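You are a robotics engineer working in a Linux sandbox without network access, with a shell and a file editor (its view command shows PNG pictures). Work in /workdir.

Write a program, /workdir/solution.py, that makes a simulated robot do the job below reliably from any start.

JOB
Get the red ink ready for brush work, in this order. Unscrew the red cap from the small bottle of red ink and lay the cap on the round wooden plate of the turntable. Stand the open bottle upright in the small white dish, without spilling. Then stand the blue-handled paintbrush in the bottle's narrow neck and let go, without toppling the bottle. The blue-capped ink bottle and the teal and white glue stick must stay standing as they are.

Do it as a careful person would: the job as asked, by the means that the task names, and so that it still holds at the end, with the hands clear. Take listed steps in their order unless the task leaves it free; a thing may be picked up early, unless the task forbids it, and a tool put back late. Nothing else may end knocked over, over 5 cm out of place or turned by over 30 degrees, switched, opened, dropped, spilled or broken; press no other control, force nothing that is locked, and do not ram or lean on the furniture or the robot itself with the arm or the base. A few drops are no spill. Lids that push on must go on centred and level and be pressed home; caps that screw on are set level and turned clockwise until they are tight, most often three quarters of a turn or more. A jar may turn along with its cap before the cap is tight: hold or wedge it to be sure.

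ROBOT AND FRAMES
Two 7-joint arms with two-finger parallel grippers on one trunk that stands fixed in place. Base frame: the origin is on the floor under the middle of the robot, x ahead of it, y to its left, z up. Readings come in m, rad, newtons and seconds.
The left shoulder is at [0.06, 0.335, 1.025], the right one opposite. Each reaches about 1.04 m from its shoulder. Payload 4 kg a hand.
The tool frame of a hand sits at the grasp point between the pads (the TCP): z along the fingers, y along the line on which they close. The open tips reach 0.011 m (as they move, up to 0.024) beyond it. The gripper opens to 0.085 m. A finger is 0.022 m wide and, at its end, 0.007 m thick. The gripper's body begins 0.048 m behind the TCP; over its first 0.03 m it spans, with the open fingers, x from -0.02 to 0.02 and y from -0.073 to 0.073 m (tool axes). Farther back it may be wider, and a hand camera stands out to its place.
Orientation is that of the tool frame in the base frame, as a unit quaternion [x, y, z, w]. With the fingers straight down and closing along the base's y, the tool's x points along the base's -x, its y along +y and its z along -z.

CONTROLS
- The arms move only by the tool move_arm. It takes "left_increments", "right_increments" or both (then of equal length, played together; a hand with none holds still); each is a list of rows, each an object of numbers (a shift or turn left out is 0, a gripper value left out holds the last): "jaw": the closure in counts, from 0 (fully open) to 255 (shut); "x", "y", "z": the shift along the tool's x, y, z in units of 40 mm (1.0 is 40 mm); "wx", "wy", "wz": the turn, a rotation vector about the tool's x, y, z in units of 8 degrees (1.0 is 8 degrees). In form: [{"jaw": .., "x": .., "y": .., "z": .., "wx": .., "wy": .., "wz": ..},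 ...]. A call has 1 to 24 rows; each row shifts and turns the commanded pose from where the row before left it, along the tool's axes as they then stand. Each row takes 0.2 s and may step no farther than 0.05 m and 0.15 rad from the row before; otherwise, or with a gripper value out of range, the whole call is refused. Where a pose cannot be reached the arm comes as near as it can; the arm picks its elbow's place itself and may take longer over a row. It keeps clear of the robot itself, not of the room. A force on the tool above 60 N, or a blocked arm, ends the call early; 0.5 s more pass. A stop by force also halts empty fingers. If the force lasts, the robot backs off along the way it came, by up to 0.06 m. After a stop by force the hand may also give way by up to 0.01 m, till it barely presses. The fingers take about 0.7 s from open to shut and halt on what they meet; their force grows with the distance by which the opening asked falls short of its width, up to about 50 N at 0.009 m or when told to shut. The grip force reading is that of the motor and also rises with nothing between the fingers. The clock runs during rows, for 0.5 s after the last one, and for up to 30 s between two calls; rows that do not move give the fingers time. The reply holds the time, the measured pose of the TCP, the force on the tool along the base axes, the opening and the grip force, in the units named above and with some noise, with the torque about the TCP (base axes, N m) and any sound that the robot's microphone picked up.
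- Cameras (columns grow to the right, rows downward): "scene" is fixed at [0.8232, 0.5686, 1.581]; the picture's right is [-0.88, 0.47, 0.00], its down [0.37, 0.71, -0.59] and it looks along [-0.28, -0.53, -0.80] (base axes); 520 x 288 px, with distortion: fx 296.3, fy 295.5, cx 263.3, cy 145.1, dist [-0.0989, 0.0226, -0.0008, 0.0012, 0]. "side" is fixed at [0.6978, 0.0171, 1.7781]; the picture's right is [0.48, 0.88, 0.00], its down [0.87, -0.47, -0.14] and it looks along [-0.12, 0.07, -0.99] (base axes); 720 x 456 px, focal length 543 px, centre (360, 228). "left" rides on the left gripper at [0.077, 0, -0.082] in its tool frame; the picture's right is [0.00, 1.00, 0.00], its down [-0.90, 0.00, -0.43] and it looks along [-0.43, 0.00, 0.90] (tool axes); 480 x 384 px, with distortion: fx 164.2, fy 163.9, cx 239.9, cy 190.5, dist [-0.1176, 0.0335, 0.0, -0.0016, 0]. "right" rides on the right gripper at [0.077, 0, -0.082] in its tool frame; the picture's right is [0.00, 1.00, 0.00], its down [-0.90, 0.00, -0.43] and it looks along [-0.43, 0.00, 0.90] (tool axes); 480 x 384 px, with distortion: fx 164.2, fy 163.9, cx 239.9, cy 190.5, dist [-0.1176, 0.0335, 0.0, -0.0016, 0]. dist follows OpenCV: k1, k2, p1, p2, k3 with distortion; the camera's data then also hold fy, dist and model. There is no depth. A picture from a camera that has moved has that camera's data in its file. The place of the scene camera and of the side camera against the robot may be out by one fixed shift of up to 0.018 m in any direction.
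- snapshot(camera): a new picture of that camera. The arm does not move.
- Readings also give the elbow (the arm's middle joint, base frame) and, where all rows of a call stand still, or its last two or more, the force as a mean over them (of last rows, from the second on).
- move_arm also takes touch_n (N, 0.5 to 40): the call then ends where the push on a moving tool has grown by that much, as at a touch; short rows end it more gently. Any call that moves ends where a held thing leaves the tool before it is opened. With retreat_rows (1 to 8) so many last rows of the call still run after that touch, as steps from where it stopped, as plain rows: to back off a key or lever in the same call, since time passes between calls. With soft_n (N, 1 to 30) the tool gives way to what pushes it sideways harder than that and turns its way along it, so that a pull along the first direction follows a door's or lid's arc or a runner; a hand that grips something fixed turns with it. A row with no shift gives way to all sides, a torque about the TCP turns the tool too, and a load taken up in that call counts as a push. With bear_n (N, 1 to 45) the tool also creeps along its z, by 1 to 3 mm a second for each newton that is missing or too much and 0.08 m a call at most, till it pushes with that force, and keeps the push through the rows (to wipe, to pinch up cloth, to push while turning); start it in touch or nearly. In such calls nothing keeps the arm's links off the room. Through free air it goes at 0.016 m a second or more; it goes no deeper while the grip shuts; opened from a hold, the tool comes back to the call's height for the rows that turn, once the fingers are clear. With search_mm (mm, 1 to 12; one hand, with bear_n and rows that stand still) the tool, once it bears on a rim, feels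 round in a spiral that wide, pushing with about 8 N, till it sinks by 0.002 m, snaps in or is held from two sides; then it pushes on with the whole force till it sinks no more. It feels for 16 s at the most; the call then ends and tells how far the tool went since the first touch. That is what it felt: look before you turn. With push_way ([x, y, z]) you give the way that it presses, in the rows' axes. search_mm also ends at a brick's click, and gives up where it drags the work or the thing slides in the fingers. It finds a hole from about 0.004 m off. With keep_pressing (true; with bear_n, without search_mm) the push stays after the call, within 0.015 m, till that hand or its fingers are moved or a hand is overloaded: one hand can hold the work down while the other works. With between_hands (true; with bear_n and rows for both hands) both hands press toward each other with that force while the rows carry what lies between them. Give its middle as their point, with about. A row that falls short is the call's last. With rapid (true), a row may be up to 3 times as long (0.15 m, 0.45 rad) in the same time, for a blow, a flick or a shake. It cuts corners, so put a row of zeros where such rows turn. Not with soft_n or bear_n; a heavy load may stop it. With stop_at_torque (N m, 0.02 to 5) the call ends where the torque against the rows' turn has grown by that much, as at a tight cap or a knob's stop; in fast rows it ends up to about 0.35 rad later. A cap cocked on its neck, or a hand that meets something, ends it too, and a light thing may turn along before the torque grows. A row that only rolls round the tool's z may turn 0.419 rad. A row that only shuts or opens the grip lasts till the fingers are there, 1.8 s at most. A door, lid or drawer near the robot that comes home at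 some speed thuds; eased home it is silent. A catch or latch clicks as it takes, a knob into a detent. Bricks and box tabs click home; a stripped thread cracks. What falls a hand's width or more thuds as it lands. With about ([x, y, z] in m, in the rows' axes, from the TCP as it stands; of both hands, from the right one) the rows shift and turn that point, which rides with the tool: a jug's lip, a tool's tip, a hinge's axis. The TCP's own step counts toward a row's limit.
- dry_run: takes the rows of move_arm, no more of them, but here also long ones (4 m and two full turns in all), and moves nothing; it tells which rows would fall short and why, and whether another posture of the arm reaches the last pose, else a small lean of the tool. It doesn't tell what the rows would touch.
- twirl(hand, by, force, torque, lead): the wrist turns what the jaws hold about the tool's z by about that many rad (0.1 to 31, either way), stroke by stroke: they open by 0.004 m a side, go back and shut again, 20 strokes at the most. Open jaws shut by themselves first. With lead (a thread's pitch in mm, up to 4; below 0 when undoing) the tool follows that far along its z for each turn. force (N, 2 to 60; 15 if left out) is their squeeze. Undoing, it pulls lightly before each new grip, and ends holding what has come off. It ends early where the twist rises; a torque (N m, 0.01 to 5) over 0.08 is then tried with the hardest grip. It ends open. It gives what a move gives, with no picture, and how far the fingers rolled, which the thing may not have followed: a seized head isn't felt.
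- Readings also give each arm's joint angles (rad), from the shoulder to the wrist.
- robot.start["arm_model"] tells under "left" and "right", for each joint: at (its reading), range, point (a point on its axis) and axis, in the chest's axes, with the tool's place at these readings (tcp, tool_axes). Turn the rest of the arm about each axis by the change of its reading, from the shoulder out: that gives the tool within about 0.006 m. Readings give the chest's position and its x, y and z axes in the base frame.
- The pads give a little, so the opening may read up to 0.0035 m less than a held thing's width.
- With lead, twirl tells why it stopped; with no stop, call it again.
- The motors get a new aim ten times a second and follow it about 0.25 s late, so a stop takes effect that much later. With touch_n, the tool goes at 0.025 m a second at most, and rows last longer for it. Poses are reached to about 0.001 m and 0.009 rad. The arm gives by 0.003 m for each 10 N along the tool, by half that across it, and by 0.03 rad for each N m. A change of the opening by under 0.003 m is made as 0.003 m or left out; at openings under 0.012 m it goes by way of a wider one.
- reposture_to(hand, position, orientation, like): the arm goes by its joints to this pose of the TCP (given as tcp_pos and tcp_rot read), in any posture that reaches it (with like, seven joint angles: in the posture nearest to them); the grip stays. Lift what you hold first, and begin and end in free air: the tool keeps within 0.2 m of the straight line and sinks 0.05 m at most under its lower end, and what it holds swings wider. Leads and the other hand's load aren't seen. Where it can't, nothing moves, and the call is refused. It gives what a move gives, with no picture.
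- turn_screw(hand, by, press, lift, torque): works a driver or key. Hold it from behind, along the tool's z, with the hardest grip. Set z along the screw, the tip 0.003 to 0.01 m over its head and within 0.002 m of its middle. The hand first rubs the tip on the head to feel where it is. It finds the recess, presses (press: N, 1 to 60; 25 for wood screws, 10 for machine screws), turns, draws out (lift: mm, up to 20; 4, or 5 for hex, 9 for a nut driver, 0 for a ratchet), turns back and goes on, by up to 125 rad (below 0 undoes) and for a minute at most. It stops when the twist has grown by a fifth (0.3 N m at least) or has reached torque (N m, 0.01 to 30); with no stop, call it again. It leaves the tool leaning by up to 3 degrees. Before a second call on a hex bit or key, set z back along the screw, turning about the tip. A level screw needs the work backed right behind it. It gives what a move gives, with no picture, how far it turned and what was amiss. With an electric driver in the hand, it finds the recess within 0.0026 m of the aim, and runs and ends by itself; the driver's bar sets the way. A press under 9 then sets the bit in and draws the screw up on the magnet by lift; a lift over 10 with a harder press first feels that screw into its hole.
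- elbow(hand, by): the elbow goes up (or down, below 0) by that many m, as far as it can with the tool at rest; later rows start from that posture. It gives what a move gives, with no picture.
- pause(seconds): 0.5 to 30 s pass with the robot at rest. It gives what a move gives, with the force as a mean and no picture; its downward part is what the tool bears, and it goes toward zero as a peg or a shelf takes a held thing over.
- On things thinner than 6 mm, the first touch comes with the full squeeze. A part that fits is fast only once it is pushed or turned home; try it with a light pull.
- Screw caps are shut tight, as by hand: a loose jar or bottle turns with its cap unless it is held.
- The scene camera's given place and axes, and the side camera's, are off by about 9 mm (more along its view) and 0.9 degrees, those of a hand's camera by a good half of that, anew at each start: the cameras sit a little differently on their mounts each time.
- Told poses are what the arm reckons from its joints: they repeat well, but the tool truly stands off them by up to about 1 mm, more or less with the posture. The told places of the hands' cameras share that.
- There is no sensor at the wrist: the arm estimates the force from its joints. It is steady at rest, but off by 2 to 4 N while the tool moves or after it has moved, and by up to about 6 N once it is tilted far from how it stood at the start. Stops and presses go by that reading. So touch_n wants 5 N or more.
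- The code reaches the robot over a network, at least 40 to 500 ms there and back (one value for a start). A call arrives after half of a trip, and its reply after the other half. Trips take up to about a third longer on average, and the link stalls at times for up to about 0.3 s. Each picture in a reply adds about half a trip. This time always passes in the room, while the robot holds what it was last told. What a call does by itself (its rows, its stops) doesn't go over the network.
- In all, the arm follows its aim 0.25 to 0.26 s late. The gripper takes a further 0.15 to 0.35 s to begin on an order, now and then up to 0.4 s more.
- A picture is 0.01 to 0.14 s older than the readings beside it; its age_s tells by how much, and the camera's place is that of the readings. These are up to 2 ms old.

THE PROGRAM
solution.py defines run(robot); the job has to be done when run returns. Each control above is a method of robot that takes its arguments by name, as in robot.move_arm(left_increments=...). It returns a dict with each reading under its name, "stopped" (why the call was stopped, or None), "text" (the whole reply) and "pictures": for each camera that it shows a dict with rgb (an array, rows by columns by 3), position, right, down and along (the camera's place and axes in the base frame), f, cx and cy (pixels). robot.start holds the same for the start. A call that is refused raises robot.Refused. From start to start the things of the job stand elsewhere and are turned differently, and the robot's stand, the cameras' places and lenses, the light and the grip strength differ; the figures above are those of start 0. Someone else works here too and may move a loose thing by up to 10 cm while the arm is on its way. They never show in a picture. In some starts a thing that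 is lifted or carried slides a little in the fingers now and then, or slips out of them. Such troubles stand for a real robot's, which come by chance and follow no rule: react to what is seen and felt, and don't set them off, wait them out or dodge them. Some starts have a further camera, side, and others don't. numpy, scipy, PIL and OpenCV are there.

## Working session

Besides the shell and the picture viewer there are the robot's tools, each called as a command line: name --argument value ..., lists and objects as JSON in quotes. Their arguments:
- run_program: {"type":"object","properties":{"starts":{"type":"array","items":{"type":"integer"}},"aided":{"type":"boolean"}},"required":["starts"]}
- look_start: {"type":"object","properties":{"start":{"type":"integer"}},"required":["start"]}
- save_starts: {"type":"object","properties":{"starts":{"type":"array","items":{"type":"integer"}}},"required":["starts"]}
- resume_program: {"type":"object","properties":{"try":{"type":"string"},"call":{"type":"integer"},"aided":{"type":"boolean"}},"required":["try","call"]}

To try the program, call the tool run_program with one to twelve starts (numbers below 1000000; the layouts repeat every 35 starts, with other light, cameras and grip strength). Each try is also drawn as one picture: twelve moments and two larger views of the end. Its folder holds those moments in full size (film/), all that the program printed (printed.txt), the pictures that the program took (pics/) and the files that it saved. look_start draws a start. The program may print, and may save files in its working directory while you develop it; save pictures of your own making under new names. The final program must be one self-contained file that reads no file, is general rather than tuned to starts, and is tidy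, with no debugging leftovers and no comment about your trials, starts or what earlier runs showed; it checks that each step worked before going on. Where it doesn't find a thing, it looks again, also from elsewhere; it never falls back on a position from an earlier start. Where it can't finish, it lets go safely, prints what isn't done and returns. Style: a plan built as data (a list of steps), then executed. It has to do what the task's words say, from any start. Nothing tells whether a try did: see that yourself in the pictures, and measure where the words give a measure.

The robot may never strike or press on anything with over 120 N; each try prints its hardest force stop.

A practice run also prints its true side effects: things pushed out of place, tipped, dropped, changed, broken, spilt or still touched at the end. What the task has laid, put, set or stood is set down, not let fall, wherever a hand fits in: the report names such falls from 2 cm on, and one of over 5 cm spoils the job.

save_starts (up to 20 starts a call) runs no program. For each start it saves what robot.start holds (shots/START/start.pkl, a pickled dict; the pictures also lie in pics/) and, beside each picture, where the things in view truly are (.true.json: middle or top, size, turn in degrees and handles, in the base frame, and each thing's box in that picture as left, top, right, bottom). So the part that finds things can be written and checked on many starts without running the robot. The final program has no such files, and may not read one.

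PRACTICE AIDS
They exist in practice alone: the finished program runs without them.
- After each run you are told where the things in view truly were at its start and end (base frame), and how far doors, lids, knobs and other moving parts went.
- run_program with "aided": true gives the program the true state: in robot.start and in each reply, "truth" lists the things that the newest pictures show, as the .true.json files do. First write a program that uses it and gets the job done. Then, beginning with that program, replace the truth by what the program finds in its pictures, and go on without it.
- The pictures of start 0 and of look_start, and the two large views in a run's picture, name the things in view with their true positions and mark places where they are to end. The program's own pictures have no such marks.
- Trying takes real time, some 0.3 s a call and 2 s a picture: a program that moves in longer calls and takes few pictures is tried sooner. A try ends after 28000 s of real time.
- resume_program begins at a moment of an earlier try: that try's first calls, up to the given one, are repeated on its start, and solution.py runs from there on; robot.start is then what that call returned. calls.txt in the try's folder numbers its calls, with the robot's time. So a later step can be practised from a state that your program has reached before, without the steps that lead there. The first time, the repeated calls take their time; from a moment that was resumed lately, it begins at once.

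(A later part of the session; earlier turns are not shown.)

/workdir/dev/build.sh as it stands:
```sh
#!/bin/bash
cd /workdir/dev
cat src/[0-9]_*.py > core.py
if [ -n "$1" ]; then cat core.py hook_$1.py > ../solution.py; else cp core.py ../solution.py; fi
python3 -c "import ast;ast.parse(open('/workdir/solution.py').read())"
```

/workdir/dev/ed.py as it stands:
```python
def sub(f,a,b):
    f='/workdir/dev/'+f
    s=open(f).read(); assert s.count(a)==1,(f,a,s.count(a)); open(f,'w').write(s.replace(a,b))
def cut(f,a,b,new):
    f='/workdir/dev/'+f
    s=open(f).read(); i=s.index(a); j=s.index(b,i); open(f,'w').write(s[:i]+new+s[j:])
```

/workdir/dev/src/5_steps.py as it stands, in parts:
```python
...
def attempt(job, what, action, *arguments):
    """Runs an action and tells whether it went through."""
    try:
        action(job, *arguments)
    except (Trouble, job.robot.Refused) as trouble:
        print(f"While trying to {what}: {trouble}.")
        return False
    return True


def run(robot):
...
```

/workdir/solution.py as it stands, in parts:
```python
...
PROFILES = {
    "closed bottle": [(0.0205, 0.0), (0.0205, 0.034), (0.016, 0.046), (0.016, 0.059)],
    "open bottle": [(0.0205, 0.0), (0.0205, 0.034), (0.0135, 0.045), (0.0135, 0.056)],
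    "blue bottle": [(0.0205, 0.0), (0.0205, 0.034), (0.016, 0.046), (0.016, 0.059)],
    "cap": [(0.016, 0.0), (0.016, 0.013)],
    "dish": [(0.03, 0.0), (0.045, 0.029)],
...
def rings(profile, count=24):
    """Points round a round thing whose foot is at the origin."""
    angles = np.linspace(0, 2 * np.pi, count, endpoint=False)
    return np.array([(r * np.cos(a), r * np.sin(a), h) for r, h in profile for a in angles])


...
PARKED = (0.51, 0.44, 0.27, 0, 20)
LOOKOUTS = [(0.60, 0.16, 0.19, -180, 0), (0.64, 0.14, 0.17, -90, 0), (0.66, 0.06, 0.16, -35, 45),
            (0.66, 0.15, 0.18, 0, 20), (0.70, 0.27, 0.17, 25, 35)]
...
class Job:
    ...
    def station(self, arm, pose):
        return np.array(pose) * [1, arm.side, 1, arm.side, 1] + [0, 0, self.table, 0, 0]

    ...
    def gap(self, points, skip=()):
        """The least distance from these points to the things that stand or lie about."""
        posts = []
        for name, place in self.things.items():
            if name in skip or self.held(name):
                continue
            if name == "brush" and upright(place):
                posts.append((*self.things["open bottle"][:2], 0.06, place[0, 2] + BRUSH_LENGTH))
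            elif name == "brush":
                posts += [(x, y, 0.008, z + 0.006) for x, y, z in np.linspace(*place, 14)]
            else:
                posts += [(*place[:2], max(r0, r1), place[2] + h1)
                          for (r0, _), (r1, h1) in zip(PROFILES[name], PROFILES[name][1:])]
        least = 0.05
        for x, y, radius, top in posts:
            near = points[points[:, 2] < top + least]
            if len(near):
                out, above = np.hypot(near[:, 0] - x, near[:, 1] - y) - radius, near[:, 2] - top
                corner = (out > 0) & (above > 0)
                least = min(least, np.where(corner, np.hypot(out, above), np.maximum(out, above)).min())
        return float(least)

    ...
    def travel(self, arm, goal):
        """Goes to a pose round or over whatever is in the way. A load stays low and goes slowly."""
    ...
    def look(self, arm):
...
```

run_program --starts '[71,80,82,83,84,85,86,87,88,89,90,91]' --aided true

```text
start 71: the program ran to its end; ended at 346 s after 229 calls; force stops 0; side effects: none; picture: runs/028_start71/film.png
truly, at the start (base frame, m): ink bottle middle [0.67, 0.0, 0.778], turned -90.0 degrees; turntable top [0.6, 0.38, 0.795], turned -90.0 degrees; mixing dish middle [0.589, 0.183, 0.765], turned -71.0 degrees; ink brush middle [0.62, -0.21, 0.755], turned -90.0 degrees; ink bottle middle [0.71, -0.11, 0.778], turned -90.0 degrees; glue stick middle [0.731, 0.101, 0.798], turned 166.0 degrees; turntable plate middle [0.6, 0.38, 0.788], turned to -0.0 degrees (shut 0.0, open 360.0); ink bottle cap middle [0.71, -0.11, 0.803], turned -90.0 degrees; model turntable middle [0.6, 0.38, 0.765], turned -90.0 degrees; ink bottle cap middle [0.67, 0.0, 0.803], turned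 -90.0 degrees
truly, at the end (base frame, m): ink bottle middle [0.588, 0.182, 0.785], turned -83.0 degrees; turntable top [0.6, 0.38, 0.795], turned -90.0 degrees; mixing dish middle [0.589, 0.183, 0.765], turned -71.0 degrees; ink brush middle [0.605, 0.19, 0.849], turned -172.0 degrees; ink bottle middle [0.71, -0.11, 0.778], turned -90.0 degrees; glue stick middle [0.731, 0.101, 0.798], turned 166.0 degrees; ink bottle cap middle [0.6, 0.378, 0.801], turned -36.0 degrees; turntable plate middle [0.6, 0.38, 0.788], turned to 0.2 degrees (shut 0.0, open 360.0); light box switch middle [0.809, -0.634, 0.775], turned to -10.0 degrees (shut -10.0, open 10.0); ink bottle cap middle [0.71, -0.11, 0.803], turned -90.0 degrees
truly, parts that move: turntable plate turns from 0 (shut) to 360 (open) degrees: -0 at the start, -0 to 0.2 on the way, 0.2 at the end; light box switch turns from -10 (shut) to 10 (open) degrees: -10 at the start, -10 to -10 on the way, -10 at the end
UNTWIST left [ 2.39 -0.81  1.45  1.61  0.8   1.63  2.21] [ 0.08  0.27 -0.08  1.59  0.02  1.28  2.99] survey<attempt
The job is done.

start 80: the program ran to its end; ended at 350 s after 209 calls; force stops 0; side effects: none; picture: runs/028_start80/film.png
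truly, at the start (base frame, m): ink bottle middle [0.72, 0.0, 0.778], turned -90.0 degrees; turntable top [0.65, 0.38, 0.795], turned -90.0 degrees; mixing dish middle [0.634, -0.003, 0.765], turned 6.0 degrees; ink brush middle [0.67, -0.21, 0.755], turned -90.0 degrees; ink bottle middle [0.76, -0.11, 0.778], turned -90.0 degrees; glue stick middle [0.656, 0.152, 0.798], turned 51.0 degrees; ink bottle cap middle [0.72, 0.0, 0.803], turned -90.0 degrees; ink bottle cap middle [0.76, -0.11, 0.803], turned -90.0 degrees; turntable plate middle [0.65, 0.38, 0.788], turned to -0.0 degrees (shut 0.0, open 360.0)
truly, at the end (base frame, m): ink bottle middle [0.634, -0.005, 0.785], turned -94.0 degrees; turntable top [0.65, 0.38, 0.795], turned -90.0 degrees; mixing dish middle [0.634, -0.003, 0.765], turned 6.0 degrees; ink brush middle [0.65, 0.004, 0.849], turned -169.0 degrees; ink bottle middle [0.76, -0.11, 0.778], turned -90.0 degrees; glue stick middle [0.656, 0.152, 0.798], turned 51.0 degrees; ink bottle cap middle [0.651, 0.38, 0.801], turned -49.0 degrees; turntable plate middle [0.65, 0.38, 0.788], turned to 0.1 degrees (shut 0.0, open 360.0)
truly, parts that move: turntable plate turns from 0 (shut) to 360 (open) degrees: -0 at the start, -0 to 0.1 on the way, 0.1 at the end
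The job is done.

start 82: the program ran to its end; ended at 308 s after 218 calls; force stops 0; side effects: none; picture: runs/028_start82/film.png
truly, at the start (base frame, m): ink bottle middle [0.72, -0.05, 0.778], turned -90.0 degrees; turntable top [0.65, 0.33, 0.795], turned -90.0 degrees; mixing dish middle [0.609, 0.052, 0.765], turned -130.0 degrees; ink brush middle [0.67, -0.26, 0.755], turned -90.0 degrees; ink bottle middle [0.76, -0.16, 0.778], turned -90.0 degrees; glue stick middle [0.687, 0.18, 0.798], turned -132.0 degrees; turntable plate middle [0.65, 0.33, 0.788], turned to -0.0 degrees (shut 0.0, open 360.0); ink bottle cap middle [0.72, -0.05, 0.803], turned -90.0 degrees
truly, at the end (base frame, m): ink bottle middle [0.609, 0.052, 0.785], turned -98.0 degrees; turntable top [0.65, 0.33, 0.795], turned -90.0 degrees; mixing dish middle [0.609, 0.052, 0.765], turned -130.0 degrees; ink brush middle [0.625, 0.061, 0.849], turned -174.0 degrees; ink bottle middle [0.76, -0.16, 0.778], turned -90.0 degrees; glue stick middle [0.687, 0.18, 0.798], turned -132.0 degrees; ink bottle cap middle [0.651, 0.332, 0.801], turned -48.0 degrees; turntable plate middle [0.65, 0.33, 0.788], turned to 0.0 degrees (shut 0.0, open 360.0); model turntable middle [0.65, 0.33, 0.765], turned -90.0 degrees; ink bottle cap middle [0.76, -0.16, 0.803], turned -90.0 degrees
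truly, parts that move: turntable plate turns from 0 (shut) to 360 (open) degrees: -0 at the start, -0 to -0 on the way, 0 at the end
The job is done.

start 83: the program ran to its end; ended at 291 s after 230 calls; force stops 0; side effects: none; picture: runs/028_start83/film.png
truly, at the start (base frame, m): ink bottle middle [0.67, 0.0, 0.778], turned -90.0 degrees; turntable top [0.6, 0.38, 0.795], turned -90.0 degrees; mixing dish middle [0.533, 0.056, 0.765], turned 56.0 degrees; ink brush middle [0.62, -0.21, 0.755], turned -90.0 degrees; ink bottle middle [0.71, -0.11, 0.778], turned -90.0 degrees; glue stick middle [0.734, 0.396, 0.798], turned -161.0 degrees; ink bottle cap middle [0.71, -0.11, 0.803], turned -90.0 degrees; ink bottle cap middle [0.67, 0.0, 0.803], turned -90.0 degrees; turntable plate middle [0.6, 0.38, 0.788], turned to -0.0 degrees (shut 0.0, open 360.0); model turntable middle [0.6, 0.38, 0.765], turned -90.0 degrees
truly, at the end (base frame, m): ink bottle middle [0.533, 0.055, 0.785], turned -91.0 degrees; turntable top [0.6, 0.38, 0.795], turned -90.0 degrees; mixing dish middle [0.533, 0.056, 0.765], turned 56.0 degrees; ink brush middle [0.549, 0.065, 0.849], turned -177.0 degrees; ink bottle middle [0.71, -0.11, 0.778], turned -90.0 degrees; glue stick middle [0.734, 0.396, 0.798], turned -161.0 degrees; ink bottle cap middle [0.6, 0.381, 0.801], turned -15.0 degrees; turntable plate middle [0.6, 0.38, 0.788], turned to -0.2 degrees (shut 0.0, open 360.0); model turntable middle [0.6, 0.38, 0.765], turned -90.0 degrees; light box switch middle [0.809, -0.634, 0.775], turned to -10.0 degrees (shut -10.0, open 10.0); ink bottle cap middle [0.71, -0.11, 0.803], turned -90.0 degrees
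truly, parts that move: turntable plate turns from 0 (shut) to 360 (open) degrees: -0 at the start, -0.2 to -0 on the way, -0.2 at the end; light box switch turns from -10 (shut) to 10 (open) degrees: -10 at the start, -10 to -10 on the way, -10 at the end
The job is done.

start 84: the program ran to its end; ended at 299 s after 215 calls; force stops 0; side effects: none; picture: runs/028_start84/film.png
truly, at the start (base frame, m): ink bottle middle [0.72, -0.1, 0.778], turned -90.0 degrees; turntable top [0.65, 0.28, 0.795], turned -90.0 degrees; mixing dish middle [0.595, 0.018, 0.765], turned 44.0 degrees; ink brush middle [0.67, -0.31, 0.755], turned -90.0 degrees; ink bottle middle [0.76, -0.21, 0.778], turned -90.0 degrees; glue stick middle [0.775, 0.191, 0.798], turned 164.0 degrees; turntable plate middle [0.65, 0.28, 0.788], turned to -0.0 degrees (shut 0.0, open 360.0); ink bottle cap middle [0.76, -0.21, 0.803], turned -90.0 degrees; ink bottle cap middle [0.72, -0.1, 0.803], turned -90.0 degrees; model turntable middle [0.65, 0.28, 0.765], turned -90.0 degrees
truly, at the end (base frame, m): ink bottle middle [0.596, 0.017, 0.785], turned -96.0 degrees; turntable top [0.65, 0.28, 0.795], turned -90.0 degrees; mixing dish middle [0.595, 0.018, 0.765], turned 44.0 degrees; ink brush middle [0.612, 0.027, 0.849], turned -166.0 degrees; ink bottle middle [0.76, -0.21, 0.778], turned -90.0 degrees; glue stick middle [0.775, 0.191, 0.798], turned 164.0 degrees; ink bottle cap middle [0.651, 0.281, 0.801], turned -63.0 degrees; turntable plate middle [0.65, 0.28, 0.788], turned to 0.1 degrees (shut 0.0, open 360.0); ink bottle cap middle [0.76, -0.21, 0.803], turned -90.0 degrees
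truly, parts that move: turntable plate turns from 0 (shut) to 360 (open) degrees: -0 at the start, -0 to 0.1 on the way, 0.1 at the end
The job is done.

start 85: the program ran to its end; ended at 356 s after 214 calls; force stops 0; side effects: none; picture: runs/028_start85/film.png
truly, at the start (base frame, m): ink bottle middle [0.72, -0.05, 0.778], turned -90.0 degrees; turntable top [0.65, 0.33, 0.795], turned -90.0 degrees; mixing dish middle [0.578, 0.16, 0.765], turned -163.0 degrees; ink brush middle [0.67, -0.26, 0.755], turned -90.0 degrees; ink bottle middle [0.76, -0.16, 0.778], turned -90.0 degrees; glue stick middle [0.726, 0.168, 0.798], turned -96.0 degrees; turntable plate middle [0.65, 0.33, 0.788], turned to -0.0 degrees (shut 0.0, open 360.0); model turntable middle [0.65, 0.33, 0.765], turned -90.0 degrees; ink bottle cap middle [0.72, -0.05, 0.803], turned -90.0 degrees; ink bottle cap middle [0.76, -0.16, 0.803], turned -90.0 degrees
truly, at the end (base frame, m): ink bottle middle [0.578, 0.159, 0.785], turned -88.0 degrees; turntable top [0.65, 0.33, 0.795], turned -90.0 degrees; mixing dish middle [0.578, 0.16, 0.765], turned -163.0 degrees; ink brush middle [0.592, 0.171, 0.849], turned -175.0 degrees; ink bottle middle [0.76, -0.16, 0.778], turned -90.0 degrees; glue stick middle [0.726, 0.168, 0.798], turned -96.0 degrees; ink bottle cap middle [0.651, 0.331, 0.801], turned -31.0 degrees; turntable plate middle [0.65, 0.33, 0.788], turned to -0.0 degrees (shut 0.0, open 360.0); ink bottle cap middle [0.76, -0.16, 0.803], turned -90.0 degrees
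truly, parts that move: turntable plate turns from 0 (shut) to 360 (open) degrees: -0 at the start, -0 to -0 on the way, -0 at the end
The job is done.

start 86: the program ran to its end; ended at 387 s after 219 calls; force stops 0; side effects: none; picture: runs/028_start86/film.png
truly, at the start (base frame, m): ink bottle middle [0.72, 0.0, 0.778], turned -90.0 degrees; turntable top [0.65, 0.38, 0.795], turned -90.0 degrees; mixing dish middle [0.58, 0.231, 0.765], turned 92.0 degrees; ink brush middle [0.67, -0.21, 0.755], turned -90.0 degrees; ink bottle middle [0.76, -0.11, 0.778], turned -90.0 degrees; glue stick middle [0.774, 0.411, 0.798], turned -48.0 degrees; turntable plate middle [0.65, 0.38, 0.788], turned to -0.0 degrees (shut 0.0, open 360.0); model turntable middle [0.65, 0.38, 0.765], turned -90.0 degrees; ink bottle cap middle [0.72, 0.0, 0.803], turned -90.0 degrees
truly, at the end (base frame, m): ink bottle middle [0.58, 0.23, 0.785], turned -74.0 degrees; turntable top [0.65, 0.38, 0.795], turned -90.0 degrees; mixing dish middle [0.58, 0.231, 0.765], turned 92.0 degrees; ink brush middle [0.596, 0.239, 0.849], turned -172.0 degrees; ink bottle middle [0.76, -0.11, 0.778], turned -90.0 degrees; glue stick middle [0.774, 0.411, 0.798], turned -48.0 degrees; ink bottle cap middle [0.65, 0.382, 0.801], turned -28.0 degrees; turntable plate middle [0.65, 0.38, 0.788], turned to -0.0 degrees (shut 0.0, open 360.0)
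truly, parts that move: turntable plate turns from 0 (shut) to 360 (open) degrees: -0 at the start, -0 to -0 on the way, -0 at the end
The job is done.

start 87: the program ran to its end; ended at 294 s after 212 calls; force stops 0; side effects: none; picture: runs/028_start87/film.png
truly, at the start (base frame, m): ink bottle middle [0.72, -0.1, 0.778], turned -90.0 degrees; turntable top [0.65, 0.28, 0.795], turned -90.0 degrees; mixing dish middle [0.593, 0.095, 0.765], turned -113.0 degrees; ink brush middle [0.67, -0.31, 0.755], turned -90.0 degrees; ink bottle middle [0.76, -0.21, 0.778], turned -90.0 degrees; glue stick middle [0.761, 0.349, 0.798], turned -147.0 degrees; ink bottle cap middle [0.76, -0.21, 0.803], turned -90.0 degrees; ink bottle cap middle [0.72, -0.1, 0.803], turned -90.0 degrees; turntable plate middle [0.65, 0.28, 0.788], turned to -0.0 degrees (shut 0.0, open 360.0); model turntable middle [0.65, 0.28, 0.765], turned -90.0 degrees
truly, at the end (base frame, m): ink bottle middle [0.594, 0.094, 0.785], turned -91.0 degrees; turntable top [0.65, 0.28, 0.795], turned -90.0 degrees; mixing dish middle [0.593, 0.095, 0.765], turned -113.0 degrees; ink brush middle [0.61, 0.104, 0.849], turned -179.0 degrees; ink bottle middle [0.76, -0.21, 0.778], turned -90.0 degrees; glue stick middle [0.761, 0.349, 0.798], turned -147.0 degrees; ink bottle cap middle [0.652, 0.284, 0.801], turned -47.0 degrees; turntable plate middle [0.65, 0.28, 0.788], turned to -0.0 degrees (shut 0.0, open 360.0); ink bottle cap middle [0.76, -0.21, 0.803], turned -90.0 degrees
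truly, parts that move: turntable plate turns from 0 (shut) to 360 (open) degrees: -0 at the start, -0 to -0 on the way, -0 at the end
The job is done.

start 88: the program ran to its end; ended at 321 s after 203 calls; force stops 0; side effects: none; picture: runs/028_start88/film.png
truly, at the start (base frame, m): ink bottle middle [0.72, -0.05, 0.778], turned -90.0 degrees; turntable top [0.65, 0.33, 0.795], turned -90.0 degrees; mixing dish middle [0.663, 0.081, 0.765], turned 7.0 degrees; ink brush middle [0.67, -0.26, 0.755], turned -90.0 degrees; ink bottle middle [0.76, -0.16, 0.778], turned -90.0 degrees; glue stick middle [0.74, 0.198, 0.798], turned 38.0 degrees; ink bottle cap middle [0.76, -0.16, 0.803], turned -90.0 degrees; turntable plate middle [0.65, 0.33, 0.788], turned to -0.0 degrees (shut 0.0, open 360.0); ink bottle cap middle [0.72, -0.05, 0.803], turned -90.0 degrees; model turntable middle [0.65, 0.33, 0.765], turned -90.0 degrees
truly, at the end (base frame, m): ink bottle middle [0.663, 0.08, 0.785], turned -92.0 degrees; turntable top [0.65, 0.33, 0.795], turned -90.0 degrees; mixing dish middle [0.663, 0.081, 0.765], turned 7.0 degrees; ink brush middle [0.681, 0.084, 0.849], turned -164.0 degrees; ink bottle middle [0.76, -0.16, 0.778], turned -90.0 degrees; glue stick middle [0.74, 0.198, 0.798], turned 38.0 degrees; ink bottle cap middle [0.653, 0.334, 0.801], turned -100.0 degrees; turntable plate middle [0.65, 0.33, 0.788], turned to -0.0 degrees (shut 0.0, open 360.0); ink bottle cap middle [0.76, -0.16, 0.803], turned -90.0 degrees
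truly, parts that move: turntable plate turns from 0 (shut) to 360 (open) degrees: -0 at the start, -0 to -0 on the way, -0 at the end
The job is done.

start 89: the program ran to its end; ended at 314 s after 202 calls; force stops 0; side effects: none; picture: runs/028_start89/film.png
truly, at the start (base frame, m): ink bottle middle [0.72, -0.1, 0.778], turned -90.0 degrees; turntable top [0.65, 0.28, 0.795], turned -90.0 degrees; mixing dish middle [0.68, 0.021, 0.765], turned -23.0 degrees; ink brush middle [0.67, -0.31, 0.755], turned -90.0 degrees; ink bottle middle [0.76, -0.21, 0.778], turned -90.0 degrees; glue stick middle [0.61, 0.108, 0.798], turned 166.0 degrees; turntable plate middle [0.65, 0.28, 0.788], turned to -0.0 degrees (shut 0.0, open 360.0); ink bottle cap middle [0.76, -0.21, 0.803], turned -90.0 degrees; ink bottle cap middle [0.72, -0.1, 0.803], turned -90.0 degrees; model turntable middle [0.65, 0.28, 0.765], turned -90.0 degrees
truly, at the end (base frame, m): ink bottle middle [0.681, 0.02, 0.785], turned -94.0 degrees; turntable top [0.65, 0.28, 0.795], turned -90.0 degrees; mixing dish middle [0.68, 0.021, 0.765], turned -23.0 degrees; ink brush middle [0.697, 0.03, 0.849], turned 180.0 degrees; ink bottle middle [0.76, -0.21, 0.778], turned -90.0 degrees; glue stick middle [0.61, 0.108, 0.798], turned 166.0 degrees; ink bottle cap middle [0.651, 0.281, 0.801], turned -110.0 degrees; turntable plate middle [0.65, 0.28, 0.788], turned to -0.0 degrees (shut 0.0, open 360.0); model turntable middle [0.65, 0.28, 0.765], turned -90.0 degrees; ink bottle cap middle [0.76, -0.21, 0.803], turned -90.0 degrees
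truly, parts that move: turntable plate turns from 0 (shut) to 360 (open) degrees: -0 at the start, -0 to -0 on the way, -0 at the end
The job is done.

start 90: the program ran to its end; ended at 407 s after 218 calls; force stops 0; side effects: none; picture: runs/028_start90/film.png
truly, at the start (base frame, m): ink bottle middle [0.72, -0.1, 0.778], turned -90.0 degrees; turntable top [0.65, 0.28, 0.795], turned -90.0 degrees; mixing dish middle [0.773, -0.005, 0.765], turned -60.0 degrees; ink brush middle [0.67, -0.31, 0.755], turned -90.0 degrees; ink bottle middle [0.76, -0.21, 0.778], turned -90.0 degrees; glue stick middle [0.614, 0.044, 0.798], turned -57.0 degrees; turntable plate middle [0.65, 0.28, 0.788], turned to -0.0 degrees (shut 0.0, open 360.0); model turntable middle [0.65, 0.28, 0.765], turned -90.0 degrees; ink bottle cap middle [0.72, -0.1, 0.803], turned -90.0 degrees
truly, at the end (base frame, m): ink bottle middle [0.775, -0.006, 0.785], turned -105.0 degrees; turntable top [0.65, 0.28, 0.795], turned -90.0 degrees; mixing dish middle [0.773, -0.005, 0.765], turned -60.0 degrees; ink brush middle [0.791, 0.003, 0.849], turned -173.0 degrees; ink bottle middle [0.76, -0.21, 0.778], turned -90.0 degrees; glue stick middle [0.614, 0.044, 0.798], turned -57.0 degrees; ink bottle cap middle [0.652, 0.286, 0.801], turned -58.0 degrees; turntable plate middle [0.65, 0.28, 0.788], turned to -0.5 degrees (shut 0.0, open 360.0); ink bottle cap middle [0.76, -0.21, 0.803], turned -90.0 degrees
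truly, parts that move: turntable plate turns from 0 (shut) to 360 (open) degrees: -0 at the start, -0.5 to -0 on the way, -0.5 at the end
UNTWIST right [ 2.14 -0.47  1.35  1.62  0.45  1.62  2.35] [ 0.14  0.05 -0.09  1.6   0.    1.49  2.91] survey<attempt
The job is done.

start 91: the program ran to its end; ended at 300 s after 201 calls; force stops 0; side effects: none; picture: runs/028_start91/film.png
truly, at the start (base frame, m): ink bottle middle [0.72, -0.05, 0.778], turned -90.0 degrees; turntable top [0.65, 0.33, 0.795], turned -90.0 degrees; mixing dish middle [0.595, 0.071, 0.765], turned 81.0 degrees; ink brush middle [0.67, -0.26, 0.755], turned -90.0 degrees; ink bottle middle [0.76, -0.16, 0.778], turned -90.0 degrees; glue stick middle [0.764, 0.41, 0.798], turned -178.0 degrees; turntable plate middle [0.65, 0.33, 0.788], turned to -0.0 degrees (shut 0.0, open 360.0); model turntable middle [0.65, 0.33, 0.765], turned -90.0 degrees; ink bottle cap middle [0.76, -0.16, 0.803], turned -90.0 degrees; ink bottle cap middle [0.72, -0.05, 0.803], turned -90.0 degrees
truly, at the end (base frame, m): ink bottle middle [0.595, 0.071, 0.785], turned -96.0 degrees; turntable top [0.65, 0.33, 0.795], turned -90.0 degrees; mixing dish middle [0.595, 0.071, 0.765], turned 81.0 degrees; ink brush middle [0.611, 0.079, 0.849], turned -172.0 degrees; ink bottle middle [0.76, -0.16, 0.778], turned -90.0 degrees; glue stick middle [0.764, 0.41, 0.798], turned -178.0 degrees; ink bottle cap middle [0.65, 0.329, 0.801], turned -90.0 degrees; turntable plate middle [0.65, 0.33, 0.788], turned to 0.1 degrees (shut 0.0, open 360.0); model turntable middle [0.65, 0.33, 0.765], turned -90.0 degrees; ink bottle cap middle [0.76, -0.16, 0.803], turned -90.0 degrees
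truly, parts that move: turntable plate turns from 0 (shut) to 360 (open) degrees: -0 at the start, -0 to 0.1 on the way, 0.1 at the end
The job is done.
```

```bash
cd /workdir; grep -h BAD runs/028*/debug.txt | grep -v "brush seen" | cut -c1-150; grep -h UNSEEN runs/028*/debug.txt runs/027*/debug.txt | awk '{print $3,$4,$5}' | sort | uniq -c; cd dev; python3 - <<'E'
from ed import *
S='src/5_steps.py'
sub(S,'''    """Runs an action and tells whether it went through."""
    try:
        action(job, *arguments)
    except (Trouble, job.robot.Refused) as trouble:''','''    """Runs an action and tells whether it went through. No error may leave a hand holding something."""
    try:
        action(job, *arguments)
    except Exception as trouble:''')
E
./build.sh; sed -n '/^def survey/,/^def surveyed/p;/^def withdraw/,$p' ../solution.py; grep -n "#" ../solution.py | grep -v -- "-----" | cut -c1-150; wc ../solution.py
```

```text
      1 check_aim<aim_brush<stand_brush<attempt open bottle
      5 seek<survey<attempt plate UNSEEN
def survey(job):
    """Calibrates both hand cameras and finds the things."""
    job.things.clear()
    job.left.untwist()
    job.right.untwist()
    job.travel(job.left, job.station(job.left, (*PARKED[:3], *LOOKOUTS[0][3:])))
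    views = []
    for arm in (job.right, job.left):
        own, poses = [], []
        for lookout in LOOKOUTS:
            job.travel(arm, job.station(arm, lookout))
            own.append(job.look(arm))
            poses.append(arm.pose)
        job.park(arm)
        arm.camera, job.table = calibrate(own, poses, job.table)
        views += own
    locate(job, views)
    for bystander in ("blue bottle", "glue stick"):
        if bystander not in job.things:
            attempt(job, f"find the {bystander}", Job.seek, bystander, job.left)
    for name in ("closed bottle", "dish", "plate", "brush"):
        if name not in job.things:
            job.seek(name, job.left)
    for name, place in job.things.items():
        job.ground += [*(place if name == "brush" else place + rings([(min(PROFILES[name][0][0], 0.07), 0)], 8))]


def surveyed(job):
def withdraw(job):
    """Looks at each result once more, and parks both hands."""
    left = job.left
    job.park(job.right)
    for names, target, turn, slant in ((("brush", "dish"), job.things["open bottle"] + 0.08 * UP, -35, 35),
                                       (("cap", "plate"), job.things["cap"], 0, 10)):
        view = job.watch(left, target, job.toward(left, target) + turn, slant, 0.28)
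        for name in names:
            if not job.note(name, view, slack=MOVED):
                job.seek(name, left)
    job.park(left)
    job.checked = all(step.done(job) for step in PLAN[:-1])


# ------------------------------------------------------------------ the plan

Step = namedtuple("Step", "what do done tries")

PLAN = [
    Step("find the things", survey, surveyed, 2),
    Step("stand the red ink where both hands reach it", bring_bottle, bottle_at_hand, 6),
    Step("unscrew the red cap", unscrew_cap, bottle_open, 5),
    Step("let go of the open bottle", release_bottle, bottle_released, 2),
    Step("lay the cap on the turntable's plate", lay_cap, cap_on_plate, 6),
    Step("stand the open bottle in the dish", stand_bottle, bottle_in_dish, 6),
    Step("take up the brush", take_brush, brush_in_hand, 12),
    Step("stand the brush in the bottle's neck", stand_brush, brush_in_bottle, 7),
    Step("draw the hands back and check the work", withdraw, lambda job: job.checked, 3),
]


def regroup(job):
    """After trouble, brings the empty hands up out of the way and looks for what they lost."""
    lost = []
    for arm in (job.left, job.right):
        if arm.lost:
            job.things[arm.lost.name] = job.fallen(arm, arm.lost)
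            lost.append((arm.lost.name, arm))
            arm.lost = None
        if not arm.load:
            if arm.squeezing:
                arm.open(max(arm.opening + 0.015, 0.05))
            job.rise(arm)
    for name, arm in lost:
        job.seek(name, arm)


def let_go(job, arm):
    """Puts down what a hand still holds, and parks it."""
    if arm is job.right and not bottle_released(job):
        release_bottle(job)
    elif arm.load and arm.load.name == "brush":
        lay_brush(job, arm)
    elif arm.load:
        put_aside(job, arm)
    job.park(arm)


def attempt(job, what, action, *arguments):
    """Runs an action and tells whether it went through. No error may leave a hand holding something."""
    try:
        action(job, *arguments)
    except Exception as trouble:
        print(f"While trying to {what}: {trouble}.")
        return False
    return True


def run(robot):
    job = Job(robot)
    tries = {step: step.tries for step in PLAN}
    while step := next((step for step in PLAN if not step.done(job)), None):
        if not tries[step]:
            for arm in (job.left, job.right):
                attempt(job, f"free the {arm.name} hand", let_go, arm)
            print("Not done: " + "; ".join(later.what for later in PLAN[PLAN.index(step):]) + ".")
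            return
        tries[step] -= 1
        if not attempt(job, step.what, step.do):
            attempt(job, "regroup", regroup)
    print("The job is done.")
25:# Round things, as (radius, height) from the foot upward.
35:CAP_SEAT = 0.046        # the cap's foot above the bottle's
41:BRUSH_HEAD = 0.05       # ferrule and bristles
168:# A camera's corrections: a shift in the base frame, its mount's shift and turn in its own axes,
169:# and its colour cast.
172:CAMERA = np.array([0.077, 0.0, -0.082])     # in the tool frame
173:WOOD = np.array([0.26, 0.33])               # the logarithms of red over green and green over blue
182:        self.clear = np.ones(self.logs.shape[:2], np.float32)   # 0 where a hand is in the way
352:# A part of a round thing that stands out by a shade, the most slant at which it shows, and how
353:# much it counts in placing the thing.
446:# A straight blue handle: where it begins, the way toward its other end, how clear that
447:# beginning is, how white it is before it, and how much of a whole handle follows.
509:# What a hand holds: its grip width, and its foot (a brush's tip) and outline in the tool frame.
513:WRIST_RANGE = (0.335, 0.715)    # from the shoulder
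515:ELBOW_UP = [0.0, 0.3, 0.0, 1.5, 0.0, 1.3]   # joint angles in radians, without the wrist's roll
669:# One way to do something: its cost, the poses that it needs and the least gap that it leaves.
672:ROOMY = 0.018           # a gap that is wide enough
673:TIGHT = 0.003           # the least gap that will do
674:MOVED = 0.018           # a thing seen this far from its place has been moved
676:# Poses of the left hand, with heights above the table; the right hand's are mirrored.
683:# What a thing may come to stand on, the highest first: within what radius, and how high.
697:        self.things = {}        # places by name; for the brush, its tip and its end
698:        self.ground = []        # points known to lie over the table
710:    # -- room
798:    # -- finding things in a picture
837:        least = 0.85 if name == "blue bottle" else 0.65     # its label looks much like its cap
883:    # -- looking
975:# How a thing is gripped: the tool's z that comes to the thing's axis, the height there, the
976:# opening on the way in, the widths that a good grip reads, and the leans, the best one first.
987:LOW = 0.012             # how high above the table a bottle is carried
988:OVER_DISH = 0.04        # and how high over the dish's rim
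991:BRUSH_GRIP = 0.115      # from the tip
992:DIP = (-0.025, 0.062)   # the tip's depth in the neck: before it goes in, and at the most
993:BRUSH_LEAN = 4          # away from the hand, so that it comes to rest on the far side
1271:        # Having let go, the hand rests over the cap's axis.
1373:    # A brush that has rolled under a rim is drawn out sideways first.
 1592  8561 70918 ../solution.py
```

```bash
cd /workdir/dev; python3 - <<'E'
from ed import *
S='src/5_steps.py'
sub(S,'''    job.travel(job.left, job.station(job.left, (*PARKED[:3], *LOOKOUTS[0][3:])))
''','''    # The left hand steps aside while the right one looks, already turned for its own first look.
    job.travel(job.left, job.station(job.left, (*PARKED[:3], *LOOKOUTS[0][3:])))
''')
sub(S,'''        job.ground += [*(place if name == "brush" else place + rings([(min(PROFILES[name][0][0], 0.07), 0)], 8))]
''','''        if name == "brush":
            job.ground.extend(place)
        else:
            foot_radius = min(PROFILES[name][0][0], 0.07)
            job.ground.extend(place + rings([(foot_radius, 0)], 8))
''')
sub(S,'''def run(robot):
''','''def run(robot):
    """Always works on the first step that is not done: each step is checked before the next one
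    begins, and one that has come undone is repeated."""
''')
E
./build.sh; cp ../solution.py final_v1.py; md5sum ../solution.py; grep -nE "truth|pickle|open\(\"|INJECT|debug" ../solution.py
```

```text
d385b096c772ed9dd06eccb306cf3990  ../solution.py
```

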